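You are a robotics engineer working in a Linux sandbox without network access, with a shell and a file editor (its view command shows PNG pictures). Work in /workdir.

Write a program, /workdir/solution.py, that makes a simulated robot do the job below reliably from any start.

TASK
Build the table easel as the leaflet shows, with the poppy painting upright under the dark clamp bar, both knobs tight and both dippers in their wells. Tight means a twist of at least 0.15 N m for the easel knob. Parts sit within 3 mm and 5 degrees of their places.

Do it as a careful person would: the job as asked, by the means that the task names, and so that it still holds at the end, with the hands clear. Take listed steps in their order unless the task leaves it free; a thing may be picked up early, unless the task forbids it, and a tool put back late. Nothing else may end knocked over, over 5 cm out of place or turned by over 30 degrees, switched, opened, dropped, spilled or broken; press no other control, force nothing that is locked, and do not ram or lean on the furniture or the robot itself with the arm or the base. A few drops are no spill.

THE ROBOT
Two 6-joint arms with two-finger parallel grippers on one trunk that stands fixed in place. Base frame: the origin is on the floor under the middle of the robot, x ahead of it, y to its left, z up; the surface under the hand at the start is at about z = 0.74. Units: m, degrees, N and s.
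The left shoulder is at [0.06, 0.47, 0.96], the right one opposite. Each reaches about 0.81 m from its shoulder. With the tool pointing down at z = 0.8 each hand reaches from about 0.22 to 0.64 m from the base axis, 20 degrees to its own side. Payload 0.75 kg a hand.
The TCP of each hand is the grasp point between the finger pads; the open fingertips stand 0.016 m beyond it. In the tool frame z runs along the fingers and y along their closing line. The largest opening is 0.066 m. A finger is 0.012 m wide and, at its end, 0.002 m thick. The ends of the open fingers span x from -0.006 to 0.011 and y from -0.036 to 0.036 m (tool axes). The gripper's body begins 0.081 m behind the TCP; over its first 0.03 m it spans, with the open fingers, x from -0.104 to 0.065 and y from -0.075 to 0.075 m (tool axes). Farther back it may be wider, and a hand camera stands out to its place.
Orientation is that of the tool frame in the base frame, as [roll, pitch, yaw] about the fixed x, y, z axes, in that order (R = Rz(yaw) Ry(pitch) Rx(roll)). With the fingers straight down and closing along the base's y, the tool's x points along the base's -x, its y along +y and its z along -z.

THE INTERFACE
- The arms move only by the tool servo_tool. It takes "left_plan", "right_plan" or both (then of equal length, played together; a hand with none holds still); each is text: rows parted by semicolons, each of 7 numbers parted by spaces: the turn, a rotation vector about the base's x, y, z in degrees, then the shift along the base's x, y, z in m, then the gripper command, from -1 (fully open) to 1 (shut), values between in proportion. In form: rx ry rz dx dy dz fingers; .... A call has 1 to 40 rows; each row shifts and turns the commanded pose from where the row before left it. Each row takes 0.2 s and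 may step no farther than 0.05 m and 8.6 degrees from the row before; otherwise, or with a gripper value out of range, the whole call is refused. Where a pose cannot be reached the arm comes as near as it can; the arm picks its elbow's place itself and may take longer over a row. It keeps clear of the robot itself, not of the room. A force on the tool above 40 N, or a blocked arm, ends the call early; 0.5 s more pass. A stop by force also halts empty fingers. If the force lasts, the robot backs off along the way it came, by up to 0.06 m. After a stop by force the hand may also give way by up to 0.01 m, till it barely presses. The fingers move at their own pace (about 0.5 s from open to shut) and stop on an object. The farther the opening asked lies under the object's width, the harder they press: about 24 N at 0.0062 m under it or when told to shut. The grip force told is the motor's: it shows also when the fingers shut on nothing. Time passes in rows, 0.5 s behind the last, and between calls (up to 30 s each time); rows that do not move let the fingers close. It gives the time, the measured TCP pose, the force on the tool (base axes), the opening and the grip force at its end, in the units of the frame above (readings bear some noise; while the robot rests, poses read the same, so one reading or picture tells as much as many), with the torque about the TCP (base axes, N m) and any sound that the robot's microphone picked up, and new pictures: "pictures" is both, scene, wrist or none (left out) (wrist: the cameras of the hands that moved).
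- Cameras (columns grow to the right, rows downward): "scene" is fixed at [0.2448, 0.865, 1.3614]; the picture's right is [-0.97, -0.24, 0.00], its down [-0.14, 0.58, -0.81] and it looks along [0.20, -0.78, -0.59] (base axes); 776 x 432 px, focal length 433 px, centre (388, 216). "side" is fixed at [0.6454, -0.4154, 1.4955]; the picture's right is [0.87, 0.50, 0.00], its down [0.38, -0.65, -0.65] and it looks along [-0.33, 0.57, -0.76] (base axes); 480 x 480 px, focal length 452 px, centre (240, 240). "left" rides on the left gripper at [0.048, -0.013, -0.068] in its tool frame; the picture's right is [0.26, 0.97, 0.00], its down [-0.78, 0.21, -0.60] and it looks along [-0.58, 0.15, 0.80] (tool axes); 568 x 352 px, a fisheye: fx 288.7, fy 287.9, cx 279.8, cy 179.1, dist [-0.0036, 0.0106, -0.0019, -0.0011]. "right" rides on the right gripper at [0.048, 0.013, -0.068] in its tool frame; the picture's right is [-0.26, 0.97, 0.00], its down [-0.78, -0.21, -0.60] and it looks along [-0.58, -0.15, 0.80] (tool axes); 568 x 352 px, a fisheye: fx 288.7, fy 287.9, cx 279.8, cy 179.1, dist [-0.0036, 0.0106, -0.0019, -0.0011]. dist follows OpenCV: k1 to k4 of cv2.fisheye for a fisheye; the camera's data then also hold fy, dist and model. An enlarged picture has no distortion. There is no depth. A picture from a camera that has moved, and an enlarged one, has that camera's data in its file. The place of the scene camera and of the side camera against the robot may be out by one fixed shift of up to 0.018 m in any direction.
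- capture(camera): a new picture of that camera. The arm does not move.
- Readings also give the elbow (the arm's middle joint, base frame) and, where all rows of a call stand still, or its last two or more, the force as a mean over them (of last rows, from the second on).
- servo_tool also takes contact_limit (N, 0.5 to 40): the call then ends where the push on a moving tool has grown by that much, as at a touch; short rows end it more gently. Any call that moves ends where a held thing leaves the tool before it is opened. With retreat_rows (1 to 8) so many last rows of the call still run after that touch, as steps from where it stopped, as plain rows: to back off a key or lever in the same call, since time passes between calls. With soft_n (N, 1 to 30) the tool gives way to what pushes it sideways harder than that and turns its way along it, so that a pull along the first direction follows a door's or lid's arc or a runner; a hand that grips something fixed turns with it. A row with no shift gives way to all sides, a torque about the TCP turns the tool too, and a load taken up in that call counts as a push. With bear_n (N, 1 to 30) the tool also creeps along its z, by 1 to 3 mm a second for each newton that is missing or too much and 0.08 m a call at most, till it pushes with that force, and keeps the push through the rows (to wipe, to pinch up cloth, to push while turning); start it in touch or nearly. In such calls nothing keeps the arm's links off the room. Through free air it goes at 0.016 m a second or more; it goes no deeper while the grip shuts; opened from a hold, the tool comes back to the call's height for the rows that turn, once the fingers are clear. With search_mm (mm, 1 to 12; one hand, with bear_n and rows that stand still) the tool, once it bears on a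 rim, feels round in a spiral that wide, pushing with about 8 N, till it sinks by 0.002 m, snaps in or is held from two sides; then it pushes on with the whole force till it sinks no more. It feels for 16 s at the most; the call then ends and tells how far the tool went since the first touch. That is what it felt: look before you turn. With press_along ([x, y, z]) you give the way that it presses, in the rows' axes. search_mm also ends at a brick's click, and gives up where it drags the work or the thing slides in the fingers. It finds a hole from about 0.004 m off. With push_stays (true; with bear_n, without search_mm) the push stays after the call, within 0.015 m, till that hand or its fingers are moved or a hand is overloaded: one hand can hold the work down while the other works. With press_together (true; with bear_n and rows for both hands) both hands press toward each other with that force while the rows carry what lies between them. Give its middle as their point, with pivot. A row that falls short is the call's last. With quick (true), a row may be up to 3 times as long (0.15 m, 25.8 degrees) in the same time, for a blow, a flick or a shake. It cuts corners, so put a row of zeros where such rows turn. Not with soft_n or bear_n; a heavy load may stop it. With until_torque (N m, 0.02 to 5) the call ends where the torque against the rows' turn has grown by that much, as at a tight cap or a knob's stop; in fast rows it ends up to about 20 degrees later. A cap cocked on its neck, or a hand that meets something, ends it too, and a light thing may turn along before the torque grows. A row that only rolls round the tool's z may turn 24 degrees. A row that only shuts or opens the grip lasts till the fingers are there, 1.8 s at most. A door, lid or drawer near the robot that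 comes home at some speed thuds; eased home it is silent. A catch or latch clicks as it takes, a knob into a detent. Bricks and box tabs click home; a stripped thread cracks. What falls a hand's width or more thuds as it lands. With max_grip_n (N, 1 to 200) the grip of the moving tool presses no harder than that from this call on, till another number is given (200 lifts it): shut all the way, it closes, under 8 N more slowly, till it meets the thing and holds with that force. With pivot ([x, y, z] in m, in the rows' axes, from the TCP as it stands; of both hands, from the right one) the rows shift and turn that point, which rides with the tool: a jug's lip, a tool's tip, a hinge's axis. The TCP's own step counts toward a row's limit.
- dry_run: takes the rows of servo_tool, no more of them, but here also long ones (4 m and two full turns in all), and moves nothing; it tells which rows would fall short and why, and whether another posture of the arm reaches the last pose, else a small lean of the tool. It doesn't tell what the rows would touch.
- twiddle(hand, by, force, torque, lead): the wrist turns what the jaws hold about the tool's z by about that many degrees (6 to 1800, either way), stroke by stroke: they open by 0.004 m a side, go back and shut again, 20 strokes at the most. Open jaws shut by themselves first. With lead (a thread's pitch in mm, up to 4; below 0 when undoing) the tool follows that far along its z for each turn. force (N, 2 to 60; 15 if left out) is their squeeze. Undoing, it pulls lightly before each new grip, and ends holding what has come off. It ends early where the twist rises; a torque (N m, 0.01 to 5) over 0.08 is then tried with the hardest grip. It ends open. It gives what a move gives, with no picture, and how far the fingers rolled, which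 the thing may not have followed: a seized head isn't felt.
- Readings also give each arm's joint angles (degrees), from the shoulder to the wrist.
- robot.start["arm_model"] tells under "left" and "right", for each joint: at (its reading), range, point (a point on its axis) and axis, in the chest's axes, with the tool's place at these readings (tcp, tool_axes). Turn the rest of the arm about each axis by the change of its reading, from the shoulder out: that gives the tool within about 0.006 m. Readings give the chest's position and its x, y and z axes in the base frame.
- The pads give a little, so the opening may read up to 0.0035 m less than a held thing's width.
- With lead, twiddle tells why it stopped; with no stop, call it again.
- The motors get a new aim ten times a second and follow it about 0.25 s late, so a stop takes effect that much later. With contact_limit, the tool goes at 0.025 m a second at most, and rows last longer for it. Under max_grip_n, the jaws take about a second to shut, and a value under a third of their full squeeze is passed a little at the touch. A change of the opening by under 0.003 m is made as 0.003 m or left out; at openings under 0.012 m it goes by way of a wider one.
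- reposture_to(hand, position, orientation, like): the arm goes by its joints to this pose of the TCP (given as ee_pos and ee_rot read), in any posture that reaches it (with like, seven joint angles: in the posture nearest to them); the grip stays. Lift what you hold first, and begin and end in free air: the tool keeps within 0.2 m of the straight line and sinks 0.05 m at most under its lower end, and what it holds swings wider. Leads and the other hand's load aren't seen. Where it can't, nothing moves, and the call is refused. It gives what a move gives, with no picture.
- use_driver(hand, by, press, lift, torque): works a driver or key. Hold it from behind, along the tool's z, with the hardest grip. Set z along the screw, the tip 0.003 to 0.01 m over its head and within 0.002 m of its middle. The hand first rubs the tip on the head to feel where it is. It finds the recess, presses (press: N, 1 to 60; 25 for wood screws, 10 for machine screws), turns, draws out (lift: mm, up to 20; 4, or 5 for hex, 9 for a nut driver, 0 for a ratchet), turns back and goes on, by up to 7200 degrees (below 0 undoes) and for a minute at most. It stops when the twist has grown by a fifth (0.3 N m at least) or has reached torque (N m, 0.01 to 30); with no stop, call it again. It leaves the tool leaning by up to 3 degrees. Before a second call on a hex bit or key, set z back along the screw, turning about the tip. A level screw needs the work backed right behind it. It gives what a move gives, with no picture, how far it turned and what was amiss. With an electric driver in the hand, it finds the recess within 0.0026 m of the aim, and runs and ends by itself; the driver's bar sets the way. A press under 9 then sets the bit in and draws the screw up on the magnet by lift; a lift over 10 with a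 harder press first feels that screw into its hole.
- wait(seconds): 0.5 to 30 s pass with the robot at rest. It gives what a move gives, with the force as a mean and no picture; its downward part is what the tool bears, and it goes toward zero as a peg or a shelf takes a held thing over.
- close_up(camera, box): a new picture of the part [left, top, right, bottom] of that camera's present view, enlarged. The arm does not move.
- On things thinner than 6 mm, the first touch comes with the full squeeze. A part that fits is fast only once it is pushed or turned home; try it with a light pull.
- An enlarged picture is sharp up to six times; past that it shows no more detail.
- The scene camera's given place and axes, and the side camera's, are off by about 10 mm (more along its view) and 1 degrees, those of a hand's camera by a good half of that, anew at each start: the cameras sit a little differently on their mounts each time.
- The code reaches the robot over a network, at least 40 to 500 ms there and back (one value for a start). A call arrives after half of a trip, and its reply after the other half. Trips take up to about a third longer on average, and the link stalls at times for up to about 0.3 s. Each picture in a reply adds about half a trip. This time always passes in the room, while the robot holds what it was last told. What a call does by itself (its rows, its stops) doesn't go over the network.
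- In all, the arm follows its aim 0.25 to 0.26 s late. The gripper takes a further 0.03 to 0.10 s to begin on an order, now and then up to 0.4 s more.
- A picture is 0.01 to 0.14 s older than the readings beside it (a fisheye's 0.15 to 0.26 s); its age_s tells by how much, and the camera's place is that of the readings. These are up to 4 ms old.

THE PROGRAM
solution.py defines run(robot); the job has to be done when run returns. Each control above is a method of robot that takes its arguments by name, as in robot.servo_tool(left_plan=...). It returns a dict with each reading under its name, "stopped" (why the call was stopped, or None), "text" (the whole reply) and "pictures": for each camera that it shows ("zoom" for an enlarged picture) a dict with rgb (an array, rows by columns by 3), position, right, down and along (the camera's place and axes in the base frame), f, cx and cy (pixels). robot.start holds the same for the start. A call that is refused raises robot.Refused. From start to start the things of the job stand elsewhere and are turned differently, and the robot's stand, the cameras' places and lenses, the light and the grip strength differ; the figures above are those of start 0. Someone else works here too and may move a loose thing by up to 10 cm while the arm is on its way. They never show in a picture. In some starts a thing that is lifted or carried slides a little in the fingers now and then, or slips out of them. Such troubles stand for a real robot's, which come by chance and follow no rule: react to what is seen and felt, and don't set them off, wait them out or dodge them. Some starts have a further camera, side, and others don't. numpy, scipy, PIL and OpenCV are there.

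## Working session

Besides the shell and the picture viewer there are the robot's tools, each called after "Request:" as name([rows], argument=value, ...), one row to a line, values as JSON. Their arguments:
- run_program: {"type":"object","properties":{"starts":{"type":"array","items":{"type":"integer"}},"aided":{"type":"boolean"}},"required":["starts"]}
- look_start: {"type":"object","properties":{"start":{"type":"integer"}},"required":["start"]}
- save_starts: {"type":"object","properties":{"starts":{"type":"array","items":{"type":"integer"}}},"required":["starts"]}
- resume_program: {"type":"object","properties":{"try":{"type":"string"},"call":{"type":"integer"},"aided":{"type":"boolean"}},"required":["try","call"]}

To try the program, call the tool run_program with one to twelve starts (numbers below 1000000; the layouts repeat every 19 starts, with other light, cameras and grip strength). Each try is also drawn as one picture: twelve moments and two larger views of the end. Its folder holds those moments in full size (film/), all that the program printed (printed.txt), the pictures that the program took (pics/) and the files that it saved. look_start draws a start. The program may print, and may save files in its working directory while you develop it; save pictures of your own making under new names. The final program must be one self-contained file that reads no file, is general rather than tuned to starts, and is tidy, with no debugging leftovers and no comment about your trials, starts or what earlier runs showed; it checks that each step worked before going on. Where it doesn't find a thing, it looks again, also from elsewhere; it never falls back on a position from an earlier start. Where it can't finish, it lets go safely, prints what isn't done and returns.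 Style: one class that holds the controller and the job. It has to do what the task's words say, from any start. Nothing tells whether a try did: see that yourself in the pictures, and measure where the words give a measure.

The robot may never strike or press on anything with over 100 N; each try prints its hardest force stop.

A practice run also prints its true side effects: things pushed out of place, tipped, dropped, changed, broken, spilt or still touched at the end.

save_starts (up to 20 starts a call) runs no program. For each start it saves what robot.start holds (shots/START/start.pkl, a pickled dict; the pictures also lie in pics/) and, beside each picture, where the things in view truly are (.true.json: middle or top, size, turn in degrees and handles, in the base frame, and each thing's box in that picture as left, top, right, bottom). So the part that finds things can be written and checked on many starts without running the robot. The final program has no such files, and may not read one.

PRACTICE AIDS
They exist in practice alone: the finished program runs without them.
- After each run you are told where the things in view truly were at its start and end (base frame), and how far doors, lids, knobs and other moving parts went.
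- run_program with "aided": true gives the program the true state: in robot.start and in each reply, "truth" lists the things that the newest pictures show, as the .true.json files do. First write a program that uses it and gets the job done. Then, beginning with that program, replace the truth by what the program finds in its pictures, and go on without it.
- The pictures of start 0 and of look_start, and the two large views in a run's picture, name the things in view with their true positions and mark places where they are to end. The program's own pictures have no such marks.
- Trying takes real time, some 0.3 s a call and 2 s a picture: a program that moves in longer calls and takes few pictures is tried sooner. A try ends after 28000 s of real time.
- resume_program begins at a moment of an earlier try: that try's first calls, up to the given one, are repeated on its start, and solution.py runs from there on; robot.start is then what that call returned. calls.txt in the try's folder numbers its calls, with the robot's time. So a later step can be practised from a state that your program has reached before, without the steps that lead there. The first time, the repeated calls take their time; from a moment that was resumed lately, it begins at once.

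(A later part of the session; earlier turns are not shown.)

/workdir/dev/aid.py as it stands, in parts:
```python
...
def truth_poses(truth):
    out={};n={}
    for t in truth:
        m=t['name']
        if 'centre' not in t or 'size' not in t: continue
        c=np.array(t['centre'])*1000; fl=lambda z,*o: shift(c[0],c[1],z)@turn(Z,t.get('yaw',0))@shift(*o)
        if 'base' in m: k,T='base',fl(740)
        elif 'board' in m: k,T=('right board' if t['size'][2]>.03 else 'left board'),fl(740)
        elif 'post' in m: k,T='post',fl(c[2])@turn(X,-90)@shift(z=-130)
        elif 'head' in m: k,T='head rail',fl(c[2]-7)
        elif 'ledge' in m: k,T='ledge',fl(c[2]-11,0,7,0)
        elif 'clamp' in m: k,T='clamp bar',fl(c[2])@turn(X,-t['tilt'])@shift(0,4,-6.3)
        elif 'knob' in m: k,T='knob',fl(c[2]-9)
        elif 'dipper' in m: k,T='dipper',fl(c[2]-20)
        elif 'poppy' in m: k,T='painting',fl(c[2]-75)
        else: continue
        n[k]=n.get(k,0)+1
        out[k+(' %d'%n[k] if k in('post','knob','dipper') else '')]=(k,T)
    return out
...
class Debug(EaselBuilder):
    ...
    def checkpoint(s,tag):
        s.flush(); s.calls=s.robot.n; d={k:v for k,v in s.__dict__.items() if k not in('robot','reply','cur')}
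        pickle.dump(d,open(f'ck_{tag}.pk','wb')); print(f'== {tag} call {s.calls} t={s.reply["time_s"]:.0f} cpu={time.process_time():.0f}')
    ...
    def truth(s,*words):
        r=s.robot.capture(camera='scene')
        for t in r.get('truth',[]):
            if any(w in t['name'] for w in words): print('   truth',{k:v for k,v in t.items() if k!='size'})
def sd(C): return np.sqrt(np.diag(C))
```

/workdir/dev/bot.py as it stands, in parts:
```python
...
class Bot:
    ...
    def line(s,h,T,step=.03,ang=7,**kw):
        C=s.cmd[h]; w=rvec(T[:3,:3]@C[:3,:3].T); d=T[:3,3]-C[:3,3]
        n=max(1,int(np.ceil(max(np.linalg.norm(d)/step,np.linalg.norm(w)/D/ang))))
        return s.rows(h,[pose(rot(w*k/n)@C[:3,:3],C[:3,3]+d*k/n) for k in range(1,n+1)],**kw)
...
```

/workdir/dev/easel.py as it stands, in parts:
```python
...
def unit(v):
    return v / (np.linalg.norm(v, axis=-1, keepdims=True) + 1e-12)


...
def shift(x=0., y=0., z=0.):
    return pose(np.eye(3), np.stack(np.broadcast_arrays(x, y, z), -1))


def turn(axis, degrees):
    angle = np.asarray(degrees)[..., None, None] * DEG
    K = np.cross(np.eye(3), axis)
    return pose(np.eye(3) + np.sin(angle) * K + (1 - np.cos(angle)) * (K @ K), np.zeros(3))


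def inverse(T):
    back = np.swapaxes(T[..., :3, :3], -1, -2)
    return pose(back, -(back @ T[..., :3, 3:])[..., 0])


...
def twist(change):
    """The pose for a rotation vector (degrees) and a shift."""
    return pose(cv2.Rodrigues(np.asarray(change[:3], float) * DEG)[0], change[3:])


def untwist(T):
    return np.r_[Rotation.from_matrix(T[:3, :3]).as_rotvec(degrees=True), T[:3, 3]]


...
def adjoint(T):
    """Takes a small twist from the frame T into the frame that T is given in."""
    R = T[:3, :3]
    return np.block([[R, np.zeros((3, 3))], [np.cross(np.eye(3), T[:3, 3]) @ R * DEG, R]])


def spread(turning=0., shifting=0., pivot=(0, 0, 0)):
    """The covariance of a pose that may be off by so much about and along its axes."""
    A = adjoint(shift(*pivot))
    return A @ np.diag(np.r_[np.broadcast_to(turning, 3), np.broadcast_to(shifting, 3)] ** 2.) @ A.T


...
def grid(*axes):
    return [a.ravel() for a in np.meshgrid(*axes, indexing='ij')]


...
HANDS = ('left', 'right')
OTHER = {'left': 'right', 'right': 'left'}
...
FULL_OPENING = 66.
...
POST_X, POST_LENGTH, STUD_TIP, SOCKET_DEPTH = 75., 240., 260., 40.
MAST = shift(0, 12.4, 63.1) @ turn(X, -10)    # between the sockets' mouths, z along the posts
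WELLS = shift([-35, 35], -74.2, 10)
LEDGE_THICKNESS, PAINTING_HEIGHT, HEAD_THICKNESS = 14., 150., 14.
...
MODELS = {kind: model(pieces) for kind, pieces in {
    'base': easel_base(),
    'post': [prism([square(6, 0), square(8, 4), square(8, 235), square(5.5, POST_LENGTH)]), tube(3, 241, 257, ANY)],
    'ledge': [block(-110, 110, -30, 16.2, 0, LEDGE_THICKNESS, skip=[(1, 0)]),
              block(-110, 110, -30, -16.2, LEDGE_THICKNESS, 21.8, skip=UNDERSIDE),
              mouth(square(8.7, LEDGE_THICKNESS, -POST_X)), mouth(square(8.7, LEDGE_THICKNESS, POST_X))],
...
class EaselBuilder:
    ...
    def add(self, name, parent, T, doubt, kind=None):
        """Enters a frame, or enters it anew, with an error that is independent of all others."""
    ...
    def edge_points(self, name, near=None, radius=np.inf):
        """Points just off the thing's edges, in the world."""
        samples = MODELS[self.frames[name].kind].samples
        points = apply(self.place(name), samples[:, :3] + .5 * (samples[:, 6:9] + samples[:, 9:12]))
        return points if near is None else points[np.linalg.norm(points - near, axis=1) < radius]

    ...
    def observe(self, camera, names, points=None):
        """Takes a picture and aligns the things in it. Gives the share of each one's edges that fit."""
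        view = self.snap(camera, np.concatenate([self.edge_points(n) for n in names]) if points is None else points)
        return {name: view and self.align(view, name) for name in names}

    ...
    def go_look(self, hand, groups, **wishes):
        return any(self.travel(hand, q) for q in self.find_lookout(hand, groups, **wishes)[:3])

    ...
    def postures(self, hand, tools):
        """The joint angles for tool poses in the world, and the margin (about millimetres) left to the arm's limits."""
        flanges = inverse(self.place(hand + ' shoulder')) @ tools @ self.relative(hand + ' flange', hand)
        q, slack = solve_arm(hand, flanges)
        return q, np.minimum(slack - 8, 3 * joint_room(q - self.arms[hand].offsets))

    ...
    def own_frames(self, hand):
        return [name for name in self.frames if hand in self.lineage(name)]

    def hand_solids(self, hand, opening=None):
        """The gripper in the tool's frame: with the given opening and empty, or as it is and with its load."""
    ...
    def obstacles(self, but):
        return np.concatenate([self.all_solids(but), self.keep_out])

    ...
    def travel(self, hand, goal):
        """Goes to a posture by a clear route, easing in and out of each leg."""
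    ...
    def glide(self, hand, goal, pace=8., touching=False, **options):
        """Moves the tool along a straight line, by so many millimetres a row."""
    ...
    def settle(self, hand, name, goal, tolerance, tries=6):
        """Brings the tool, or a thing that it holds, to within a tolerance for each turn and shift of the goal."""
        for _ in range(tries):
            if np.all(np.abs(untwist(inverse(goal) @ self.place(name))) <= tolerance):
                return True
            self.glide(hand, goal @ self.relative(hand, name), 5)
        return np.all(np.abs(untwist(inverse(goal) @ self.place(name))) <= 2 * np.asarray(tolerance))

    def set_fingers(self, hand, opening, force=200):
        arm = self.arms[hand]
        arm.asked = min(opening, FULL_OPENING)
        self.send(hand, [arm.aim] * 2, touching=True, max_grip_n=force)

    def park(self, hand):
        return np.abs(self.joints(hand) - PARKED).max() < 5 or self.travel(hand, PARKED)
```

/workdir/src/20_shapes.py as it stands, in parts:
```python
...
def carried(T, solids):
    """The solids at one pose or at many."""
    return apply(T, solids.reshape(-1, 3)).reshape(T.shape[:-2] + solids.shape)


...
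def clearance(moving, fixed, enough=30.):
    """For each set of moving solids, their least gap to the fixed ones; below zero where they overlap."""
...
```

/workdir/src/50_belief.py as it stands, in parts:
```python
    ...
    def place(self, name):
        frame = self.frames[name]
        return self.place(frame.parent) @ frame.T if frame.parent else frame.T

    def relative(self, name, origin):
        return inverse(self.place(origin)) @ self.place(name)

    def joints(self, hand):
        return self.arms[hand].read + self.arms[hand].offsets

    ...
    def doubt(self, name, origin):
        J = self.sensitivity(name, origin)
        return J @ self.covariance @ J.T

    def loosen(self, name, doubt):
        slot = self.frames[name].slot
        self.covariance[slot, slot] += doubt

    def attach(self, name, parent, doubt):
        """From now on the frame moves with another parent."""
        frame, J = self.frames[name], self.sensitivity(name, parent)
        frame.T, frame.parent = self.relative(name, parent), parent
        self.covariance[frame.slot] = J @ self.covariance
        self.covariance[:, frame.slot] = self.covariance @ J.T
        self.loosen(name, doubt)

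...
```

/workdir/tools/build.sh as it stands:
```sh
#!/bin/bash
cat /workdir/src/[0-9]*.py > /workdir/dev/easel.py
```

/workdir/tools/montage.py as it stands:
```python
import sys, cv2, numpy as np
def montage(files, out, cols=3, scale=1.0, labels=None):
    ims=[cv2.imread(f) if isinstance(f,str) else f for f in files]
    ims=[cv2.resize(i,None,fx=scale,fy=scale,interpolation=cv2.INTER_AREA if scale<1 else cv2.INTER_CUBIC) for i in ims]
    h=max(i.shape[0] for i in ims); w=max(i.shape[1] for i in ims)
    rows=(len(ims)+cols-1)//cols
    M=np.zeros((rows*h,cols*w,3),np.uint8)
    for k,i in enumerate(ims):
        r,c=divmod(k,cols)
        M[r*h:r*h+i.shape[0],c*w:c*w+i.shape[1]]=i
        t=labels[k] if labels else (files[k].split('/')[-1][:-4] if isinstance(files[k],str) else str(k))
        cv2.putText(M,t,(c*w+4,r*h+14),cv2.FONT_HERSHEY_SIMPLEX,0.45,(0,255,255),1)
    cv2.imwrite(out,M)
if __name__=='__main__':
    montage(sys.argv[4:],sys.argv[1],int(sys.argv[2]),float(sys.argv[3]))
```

Request:
run_program(starts=[11], aided=true)

```text
start 11: the program ran to its end; ended at 201 s after 86 calls; force stops 0; side effects: none; picture: runs/012_start11/film.png
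truly, at the start (base frame, m): easel base middle [0.45, 0.095, 0.773], turned -92.0 degrees; easel post middle [0.389, 0.451, 0.773], turned -85.0 degrees; water dipper middle [0.289, -0.127, 0.769], turned -85.0 degrees; easel post middle [0.394, 0.401, 0.773], turned -85.0 degrees; water dipper middle [0.297, -0.217, 0.769], turned -85.0 degrees; easel ledge middle [0.366, -0.165, 0.776], turned -85.0 degrees; poppy painting middle [0.542, -0.15, 0.824], turned -85.0 degrees; easel clamp bar middle [0.444, -0.159, 0.771], turned -85.0 degrees; easel head rail middle [0.399, 0.342, 0.772], turned 5.0 degrees; easel knob middle [0.41, 0.272, 0.758], turned 39.0 degrees; easel knob middle [0.519, 0.3, 0.758], turned -159.0 degrees; easel parts board middle [0.408, -0.162, 0.759], turned -85.0 degrees; easel parts board middle [0.397, 0.361, 0.752], turned -85.0 degrees
truly, at the end (base frame, m): easel base middle [0.45, 0.095, 0.773], turned -92.0 degrees; easel post middle [0.389, 0.451, 0.773], turned -85.0 degrees; water dipper middle [0.289, -0.127, 0.769], turned -85.0 degrees; easel post middle [0.394, 0.401, 0.773], turned -85.0 degrees; water dipper middle [0.297, -0.217, 0.769], turned -85.0 degrees; easel ledge middle [0.366, -0.165, 0.776], turned -85.0 degrees; poppy painting middle [0.542, -0.15, 0.824], turned -85.0 degrees; easel clamp bar middle [0.444, -0.159, 0.771], turned -85.0 degrees; easel head rail middle [0.399, 0.342, 0.772], turned 5.0 degrees; easel knob middle [0.41, 0.272, 0.758], turned 39.0 degrees; easel knob middle [0.519, 0.3, 0.758], turned -159.0 degrees
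[0.9, 0.8] [0.8, 1.0] [0.9, 1.0] [1.0, 0.9] [1.0, 0.9] [1.0, 0.9] True
left True [42.  5. 83.  3. 94. 56.] [0.9, 0.8, 0.8, 0.9, 0.8, 1.0, 0.9, 1.0, 1.0, 0.6, None, None, None]
left True [36.  5. 85. 11. 90. 65.] [1.0, 0.9, 0.8, 0.8, 1.0, 1.0, 1.0, 0.9, 0.7, None, None, None, None]
left True [  67.  -25.  128.  -42.   60. -124.] [0.9, 0.9, 0.9, 1.0, 0.8, 0.8, 0.8, 0.7, 1.0, 1.0, 1.0, 1.0, None]
left True [ -6.  46.  73.  48.  82. 142.] [0.9, 0.8, 0.6, 0.9, 0.7, 0.9, 1.0, 1.0, 0.9, 1.0, 0.8, 0.7, 1.0]
left True [  64.   18.  100.  -51.   34. -164.] [1.0, 0.9, 1.0, 0.8, 0.9, 1.0, 1.0, 0.9, 0.7, 1.0, 0.8, None, None]
left True [ 21.  52.  41.  50.  86. 113.] [0.9, 1.0, 0.8, 1.0, 1.0, 1.0, 1.0, 0.9, 1.0, None, None, None, None]
left True [  67.   -3.  127.  -70.   30. -132.] [1.0, 1.0, 0.7, 1.0, 1.0, 1.0, 1.0, 0.8, 0.9, 0.9, 1.0, None, None]
right True [ 21.   7. 100.  28.  84. -37.] [0.9, 0.9, 1.0, 0.8, 1.0, 0.8, 0.9, 0.7, 0.9, 1.0, 0.8, 1.0, 0.8]
right True [ 28.   7.  96.  19.  82. -43.] [0.9, 0.9, 0.8, 1.0, 0.9, 0.6, 0.7, 0.9, 0.9, 1.0, 0.8, 0.9, 0.9]
right True [  87.   41.   60.  -58.   91. -123.] [1.0, 0.9, 0.8, 0.9, 0.8, 1.0, 0.8, 1.0, 0.8, None, None, None, None]
right True [ 42.  -6. 138. 128.  20.  19.] [1.0, 1.0, 1.0, 0.8, 1.0, 1.0, 0.9, 1.0, None, None, None, None, None]
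right True [ 79.  33.  73. -54.  65. -91.] [1.0, 0.9, 0.9, 0.9, 0.9, 0.8, 1.0, 1.0, 0.9, 0.8, None, None, None]
right True [ 37.  28. 116. 131.  37.  63.] [1.0, 0.8, 0.8, 0.6, 0.9, 1.0, 0.9, 1.0, 1.0, 0.9, None, None, None]
right True [ 77.  36.  68. -60.  64. -99.] [1.0, 0.9, 0.9, 0.8, 0.8, 0.8, 0.9, 1.0, 0.9, 1.0, None, None, None]
scene [0.9, 0.9, 0.8]
side [1.0, 0.9, 0.9]
== surveyed call 86 t=201 cpu=4
```

```bash
cd /workdir/src; cat > 35_parts.py <<'E'
# ---------------------------------------------------------------- how each part is held and where it goes

def pinches(width, cost, x=0., y=0., z=0., facing=(0, 180), tilt=0., depth=12.):
    """Tool poses in a part's frame, for all combinations of the values. The fingertips reach depth past the
    point and close along the y axis, turned by facing about z; the tool leans by tilt about the closing line."""
    x, y, z, facing, tilt, depth = grid(*map(np.atleast_1d, (x, y, z, facing, tilt, depth)))
    poses = shift(x, y, z) @ turn(Z, facing) @ turn(Y, tilt) @ turn(X, 180) @ shift(-3, 0, depth - 16)
    return Record(poses=poses, widths=np.full(len(x), float(width)),
                  costs=cost(Record(x=x, y=y, z=z, facing=facing, tilt=tilt, depth=depth)) + 0 * x)


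def either(*sets):
    return Record(**{key: np.concatenate([getattr(s, key) for s in sets]) for key in ('poses', 'widths', 'costs')})


QUARTERS = np.arange(4) * 90
AROUND = np.arange(24) * 15
LEANS = np.arange(-55, 56, 5)
STUD_START = POST_LENGTH - SOCKET_DEPTH
STUD_END = STUD_TIP - SOCKET_DEPTH
CLAMP_LEVEL = LEDGE_THICKNESS + PAINTING_HEIGHT

# Entry is the height over its seat at which a part starts to engage; it is lined up just above that.
PARTS = {
    'post': Record(grips=pinches(16, lambda g: abs(g.z - 125) / 150, z=[100, 125, 150], facing=QUARTERS,
                                 tilt=[sign * t for sign in (1, -1) for t in range(40, 101, 10)], depth=10),
                   twins=turn(Z, QUARTERS), entry=SOCKET_DEPTH, rest=6),
    'ledge': Record(grips=pinches(46.2, lambda g: abs(g.x) / 100, x=[-100, -94, -88, -50, -25, 0, 25, 50, 88, 94, 100],
                                  y=-6.9, z=7, tilt=LEANS, depth=8),
                    twins=np.eye(4)[None], entry=STUD_END, rest=6),
    'painting': Record(grips=pinches(4, lambda g: abs(g.x) / 150, x=np.arange(-88, 89, 11), z=138, tilt=np.arange(-90, 91, 10), depth=10),
                       twins=np.eye(4)[None], entry=10, rest=4),
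    'clamp bar': Record(grips=pinches(40.2, lambda g: abs(g.x) / 100, x=np.arange(-84, 85, 14), y=-3.9, z=11, tilt=LEANS, depth=8),
                        twins=np.eye(4)[None], entry=STUD_END - CLAMP_LEVEL, rest=4),
    'head rail': Record(grips=pinches(24, lambda g: abs(g.x) / 100, x=np.arange(-45, 46, 15), z=7, tilt=LEANS, depth=8),
                        twins=turn(Z, [0, 180]), entry=STUD_END - STUD_START, rest=4),
    'knob': Record(grips=pinches(27.6, lambda g: abs(g.tilt) / 60, z=11, facing=AROUND, tilt=np.arange(-60, 61, 10), depth=6),
                   twins=turn(Z, AROUND), entry=STUD_END - STUD_START - HEAD_THICKNESS, rest=4),
    'dipper': Record(grips=pinches(40, lambda g: abs(g.tilt) / 100, z=28, facing=AROUND, tilt=np.arange(-60, 61, 15), depth=8),
                     twins=turn(Z, AROUND), entry=12, rest=3),
}
SEATS = {
    'post': MAST @ shift([POST_X, -POST_X], 0, -SOCKET_DEPTH),
    'ledge': MAST[None],
    'painting': MAST @ shift(0, [-11.5], LEDGE_THICKNESS),
    'clamp bar': MAST @ shift(z=[CLAMP_LEVEL]),
    'head rail': MAST @ shift(z=[STUD_START]),
    'knob': MAST @ shift([POST_X, -POST_X], 0, STUD_START + HEAD_THICKNESS),
    'dipper': WELLS,
}


E
cat > 70_handling.py <<'E'
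    # ------------------------------------------------------------ handling

    def reach_along(self, hand, tools):
        """The least margin over each run of tool poses (first axis); below zero where the wrist would flip."""
        q, margin = self.postures(hand, tools)
        return np.minimum(margin.min(0), 70 - np.abs(np.diff(q, axis=0)).max((0, -1)))

    def gripper_room(self, hand, tools, opening, fixed):
        return clearance(carried(tools, self.hand_solids(hand, min(opening, FULL_OPENING))), fixed, 12.).min()

    def choose_grip(self, name, seats, rise, hands=HANDS, source=None):
        """The best hand, grip and seat for taking a thing and setting it down along the seat's z from a height."""
        kind = self.frames[name].kind
        grips, source = PARTS[kind].grips, self.place(name) if source is None else source
        heights, backs = np.linspace(rise, 0, 5), shift(z=[-55, -25, 0])
        takes, options = source @ grips.poses, []
        for hand in hands:
            taking = self.reach_along(hand, np.r_[takes @ backs[:, None], [shift(z=50) @ takes]])
            usable = np.flatnonzero(taking > 0)
            puts = seats[:, None] @ shift(z=heights)[:, None, None] @ grips.poses[usable]
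            margin = np.minimum(self.reach_along(hand, np.r_[puts, puts[-1:] @ backs[0]]), taking[usable])
            options += [(min(margin[s, g], 40) / 30 - grips.costs[usable[g]], hand, usable[g], s) for s, g in np.argwhere(margin > 0)]
        arms = HANDS + tuple(n for hand in HANDS for n in self.own_frames(hand))
        others, body, best, taking = self.obstacles(arms + (name,)), MODELS[kind].solids, None, {}
        for merit, hand, g, s in sorted(options, reverse=True)[:1500]:
            if best and best.merit > merit + 1:
                break
            grip, width = grips.poses[g], grips.widths[g]
            if (hand, g) not in taking:
                taking[hand, g] = self.gripper_room(hand, takes[g] @ backs, width + 16, np.r_[others, carried(source, body)])
            room = taking[hand, g]
            if room > 2:
                room = min(room, self.gripper_room(hand, np.r_[seats[s] @ shift(z=heights) @ grip, seats[s] @ grip @ backs], width + 8, others))
            if room > 2 and (not best or merit + min(room, 7) / 7 > best.merit):
                best = Record(merit=merit + min(room, 7) / 7, hand=hand, grip=grip, width=width, seat=seats[s], room=room)
        return best

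    def play_in_hand(self, name, turning, shifting):
        """A doubt about the fingertips of the hand that holds a thing, as a doubt of the thing."""
        A = adjoint(inverse(self.frames[name].T))
        return A @ spread(turning, shifting, (3, 0, 8)) @ A.T

    def close_on(self, hand, name, grip, width, force=200):
        """Shuts the fingers. They centre and square the thing; along the pads it stays where it was."""
        arm = self.arms[hand]
        off = untwist(self.relative(name, hand) @ grip) * [0, 1, 0, 1, 0, 1]
        self.set_fingers(hand, 0, force)
        if not max(width - 6, .8) < arm.opening < width + 3:
            return False
        arm.load = name
        self.add(name, hand, twist(off) @ inverse(grip), np.zeros((6, 6)))
        self.loosen(name, self.play_in_hand(name, [1.5, 2, 1.5], [1.5, .5, 1.5]))
        return True

    def let_go(self, hand, parent, gap=10):
        arm = self.arms[hand]
        name, arm.load = arm.load, None
        self.attach(name, parent, spread(1, 1.5))
        self.set_fingers(hand, arm.opening + gap + 2)

E
cd ..; tools/build.sh
cat > solution.py <<'E'
import sys; sys.path.insert(0,'/workdir/dev')
from aid import *
def run(robot):
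    b=Debug(robot,'/workdir/runs/012_start11/ck_surveyed.pk')
    f=lambda d:[x and round(float(x),1) for x in d.values()]
    for name,seat in (('post 2',SEATS['post'][0]),('post 1',SEATS['post'][1])):
        part=PARTS['post']
        p=b.choose_grip(name,b.place('base')@seat@part.twins,part.entry+30); h=p.hand; o=OTHER[h]
        print(name,h,p.merit,p.room,untwist(p.grip)); seat=inverse(b.place('base'))@p.seat
        b.set_fingers(h,p.width+16)
        print(b.travel(h,b.postures(h,b.place(name)@p.grip@shift(z=-55))[0]),f(b.observe(h,[name,'left board'])))
        b.glide(h,b.place(name)@p.grip@shift(z=-20)); b.settle(h,h,b.place(name)@p.grip@shift(z=-15),[1,1,1,2,1.5,4])
        n=b.robot.n; print(b.settle(h,h,b.place(name)@p.grip,[.7,.7,.7,1.5,1,1.5]),b.robot.n-n,f(b.observe(h,[name])),untwist(b.relative(name,h)@p.grip))
        print(b.close_on(h,name,p.grip,p.width),b.arms[h].opening,b.reply[h+'_grasp_force'])
        b.glide(h,shift(z=50)@b.place(h))
        print(f(b.observe(h,[name])),untwist(b.relative(name,h)@p.grip))
        at=lambda z:b.place('base')@seat@shift(z=z)
        print(b.travel(h,b.postures(h,at(part.entry+25)@b.relative(h,name))[0]),b.joints(h))
        for k in range(2):
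            foot=b.place(name)[:3,3]; ray=None if k==0 else unit(np.cross(Z,np.cross(b.place(o+' camera')[:3,2],Z)))
            print('look',b.go_look(o,[b.edge_points(name,foot,60),b.edge_points('base',foot,60)],across=ray),f(b.observe(o,['base',name])),untwist(b.relative(name,h)@p.grip),sd(b.doubt(name,'base')))
        b.checkpoint('hover'+name[-1])
        n=b.robot.n; print(b.settle(h,name,at(part.entry+5),[.5,.5,.8,.7,.7,3]),b.robot.n-n,untwist(inverse(at(0))@b.place(name)))
        for z in (part.entry+1,part.entry-3,part.entry-7,part.entry-15,part.entry-25,0,-5,-10):
            b.glide(h,at(z)@b.relative(h,name),3,touching=True); print(z,untwist(inverse(at(0))@b.place(name)),b.reply[h+'_force'])
        b.loosen('base',spread([0,0,1],[2,2,0])); b.loosen(name,b.play_in_hand(name,2,2))
        print(f(b.observe(o,['base',name])),untwist(inverse(at(0))@b.place(name)),untwist(b.relative(name,h)@p.grip))
        b.glide(h,b.place(h),touching=True)
        b.let_go(h,'base'); b.glide(h,b.place(h)@shift(z=-55))
        print(f(b.observe(o,['base',name])),untwist(inverse(at(0))@b.place(name))); b.truth('post','base')
        b.park(o)
    b.park(h); b.checkpoint('posts')
E
echo
```

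```text
(no output)
```

Request:
resume_program(try="012_start11", call=86, aided=true)

```text
start 11: the program ran to its end; ended at 345 s after 83 calls; force stops 0; side effects: none; picture: runs/013_start11/film.png
truly, at the start (base frame, m): easel base middle [0.45, 0.095, 0.773], turned -92.0 degrees; easel post middle [0.389, 0.451, 0.773], turned -85.0 degrees; water dipper middle [0.289, -0.127, 0.769], turned -85.0 degrees; easel post middle [0.394, 0.401, 0.773], turned -85.0 degrees; water dipper middle [0.297, -0.217, 0.769], turned -85.0 degrees; easel ledge middle [0.366, -0.165, 0.776], turned -85.0 degrees; poppy painting middle [0.542, -0.15, 0.824], turned -85.0 degrees; easel clamp bar middle [0.444, -0.159, 0.771], turned -85.0 degrees; easel head rail middle [0.399, 0.342, 0.772], turned 5.0 degrees; easel knob middle [0.41, 0.272, 0.758], turned 39.0 degrees; easel knob middle [0.519, 0.3, 0.758], turned -159.0 degrees; easel parts board middle [0.408, -0.162, 0.759], turned -85.0 degrees; easel parts board middle [0.397, 0.361, 0.752], turned -85.0 degrees
truly, at the end (base frame, m): easel base middle [0.45, 0.095, 0.773], turned -92.0 degrees; easel post middle [0.482, 0.169, 0.896], turned -92.0 degrees; water dipper middle [0.289, -0.127, 0.769], turned -85.0 degrees; easel post middle [0.478, 0.019, 0.896], turned 178.0 degrees; water dipper middle [0.297, -0.217, 0.769], turned -85.0 degrees; easel ledge middle [0.366, -0.165, 0.776], turned -85.0 degrees; poppy painting middle [0.542, -0.15, 0.824], turned -85.0 degrees; easel clamp bar middle [0.444, -0.159, 0.771], turned -85.0 degrees; easel head rail middle [0.399, 0.342, 0.772], turned 5.0 degrees; easel knob middle [0.41, 0.272, 0.758], turned 39.0 degrees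; easel knob middle [0.519, 0.301, 0.758], turned -159.0 degrees; easel parts board middle [0.397, 0.361, 0.752], turned -85.0 degrees
 [ 0.07 -0.01 -0.14 -0.52  0.08 37.61] [-1.1, 0.7, 2.1]
37.0 [ 0.15 -0.05  0.09 -0.43  0.26 36.47] [6.1, -2.2, -3.4]
33.0 [ 0.17 -0.03 -0.11  0.07  0.18 32.  ] [-1.1, 0.1, 2.8]
25.0 [ 0.09  0.08  0.13  0.38 -0.35 23.19] [0.1, 0.8, 0.5]
15.0 [ 0.43  0.01  0.06  0.2   0.21 16.89] [-1.9, 2.1, 2.4]
0 [ 0.73 -0.08  0.16 -0.34  1.91  4.24] [-5.5, 4.3, 4.5]
-5 [ 1.03 -0.04  0.18 -1.42  3.32  3.97] [-4.4, 3.4, 8.7]
-10 [ 1.66  0.15  0.3  -1.81  4.85  3.82] [-1.0, 1.8, 10.5]
[0.9, 1.0] [-0.72 -0.37  0.83 -0.13 -0.16  2.46] [-0.85  2.24 -0.88  1.79 -0.47 -0.37]
[1.0, 1.0] [-0.26 -0.25  1.06 -0.35 -0.8   3.07]
   truth {'name': 'easel base', 'centre': [0.45, 0.095, 0.773], 'yaw': -92.0, 'tilt': 0, 'foot_top_z': [0.74, 0.806]}
   truth {'name': 'easel post', 'centre': [0.389, 0.451, 0.773], 'yaw': -85.0, 'tilt': 90, 'foot_top_z': [0.765, 0.781]}
   truth {'name': 'easel post', 'centre': [0.478, 0.019, 0.896], 'yaw': 178.0, 'tilt': 11, 'foot_top_z': [0.766, 1.026]}
post 1 left 2.333333333333333 7.999999999999943 [-69.28  69.28  69.28  -0.    -6.   128.  ]
True [0.9, 0.9]
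True 1 [1.0] [ 0.18  0.05  0.22  0.42 -0.66  0.72]
True 15.100000000000001 21.5
[1.0] [0.33 0.06 0.13 0.24 0.12 0.05]
True [  52.4    22.84  115.27 -114.18   56.77  141.51]
look True [1.0, 0.9] [ 0.2  -0.18  0.2   0.55  0.17  0.36] [0.29 0.22 0.9  0.7  0.88 0.58]
look True [0.9, 0.9] [ 0.12 -0.21  0.21  0.61  0.17  0.34] [0.16 0.18 0.78 0.51 0.45 0.41]
== hover1 call 148 t=311 cpu=2
True 3 [-0.05 -0.14 -0.03 -0.04  0.55 44.04]
41.0 [-0.05  0.14  0.21 -1.52  0.01 41.54] [0.5, -0.4, 1.8]
37.0 [ 0.06  0.29  0.33 -1.61 -0.31 38.08] [-0.2, 0.3, 2.8]
33.0 [ 0.05  0.17  0.19 -0.92  0.19 34.51] [0.0, -0.4, 2.9]
25.0 [ 0.27 -0.11  0.21 -0.65  0.04 28.51] [1.7, -1.7, 3.0]
15.0 [ 0.13 -0.02  0.16 -1.16 -0.6  18.39] [0.1, -0.1, 3.0]
0 [ 0.31  0.31  0.28 -0.95  1.07  4.  ] [-3.3, 4.9, 3.8]
-5 [ 0.82  0.42 -0.08 -0.8   1.67  3.85] [0.4, -0.9, 6.9]
-10 [ 1.45 -0.19  0.14 -0.16  2.96  3.79] [2.2, 1.6, 11.1]
[0.9, 0.8] [ 0.72  0.96  0.02 -2.85  1.22  3.96] [0.37 0.51 1.42 0.35 0.17 0.36]
[0.9, 0.8] [-0.15  1.06 -0.04 -3.06  1.08  4.47]
   truth {'name': 'easel base', 'centre': [0.45, 0.095, 0.773], 'yaw': -92.0, 'tilt': 0, 'foot_top_z': [0.74, 0.806]}
   truth {'name': 'easel post', 'centre': [0.482, 0.169, 0.896], 'yaw': -92.0, 'tilt': 11, 'foot_top_z': [0.766, 1.026]}
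   truth {'name': 'easel post', 'centre': [0.478, 0.019, 0.896], 'yaw': 178.0, 'tilt': 11, 'foot_top_z': [0.766, 1.026]}
== posts call 169 t=345 cpu=2
```

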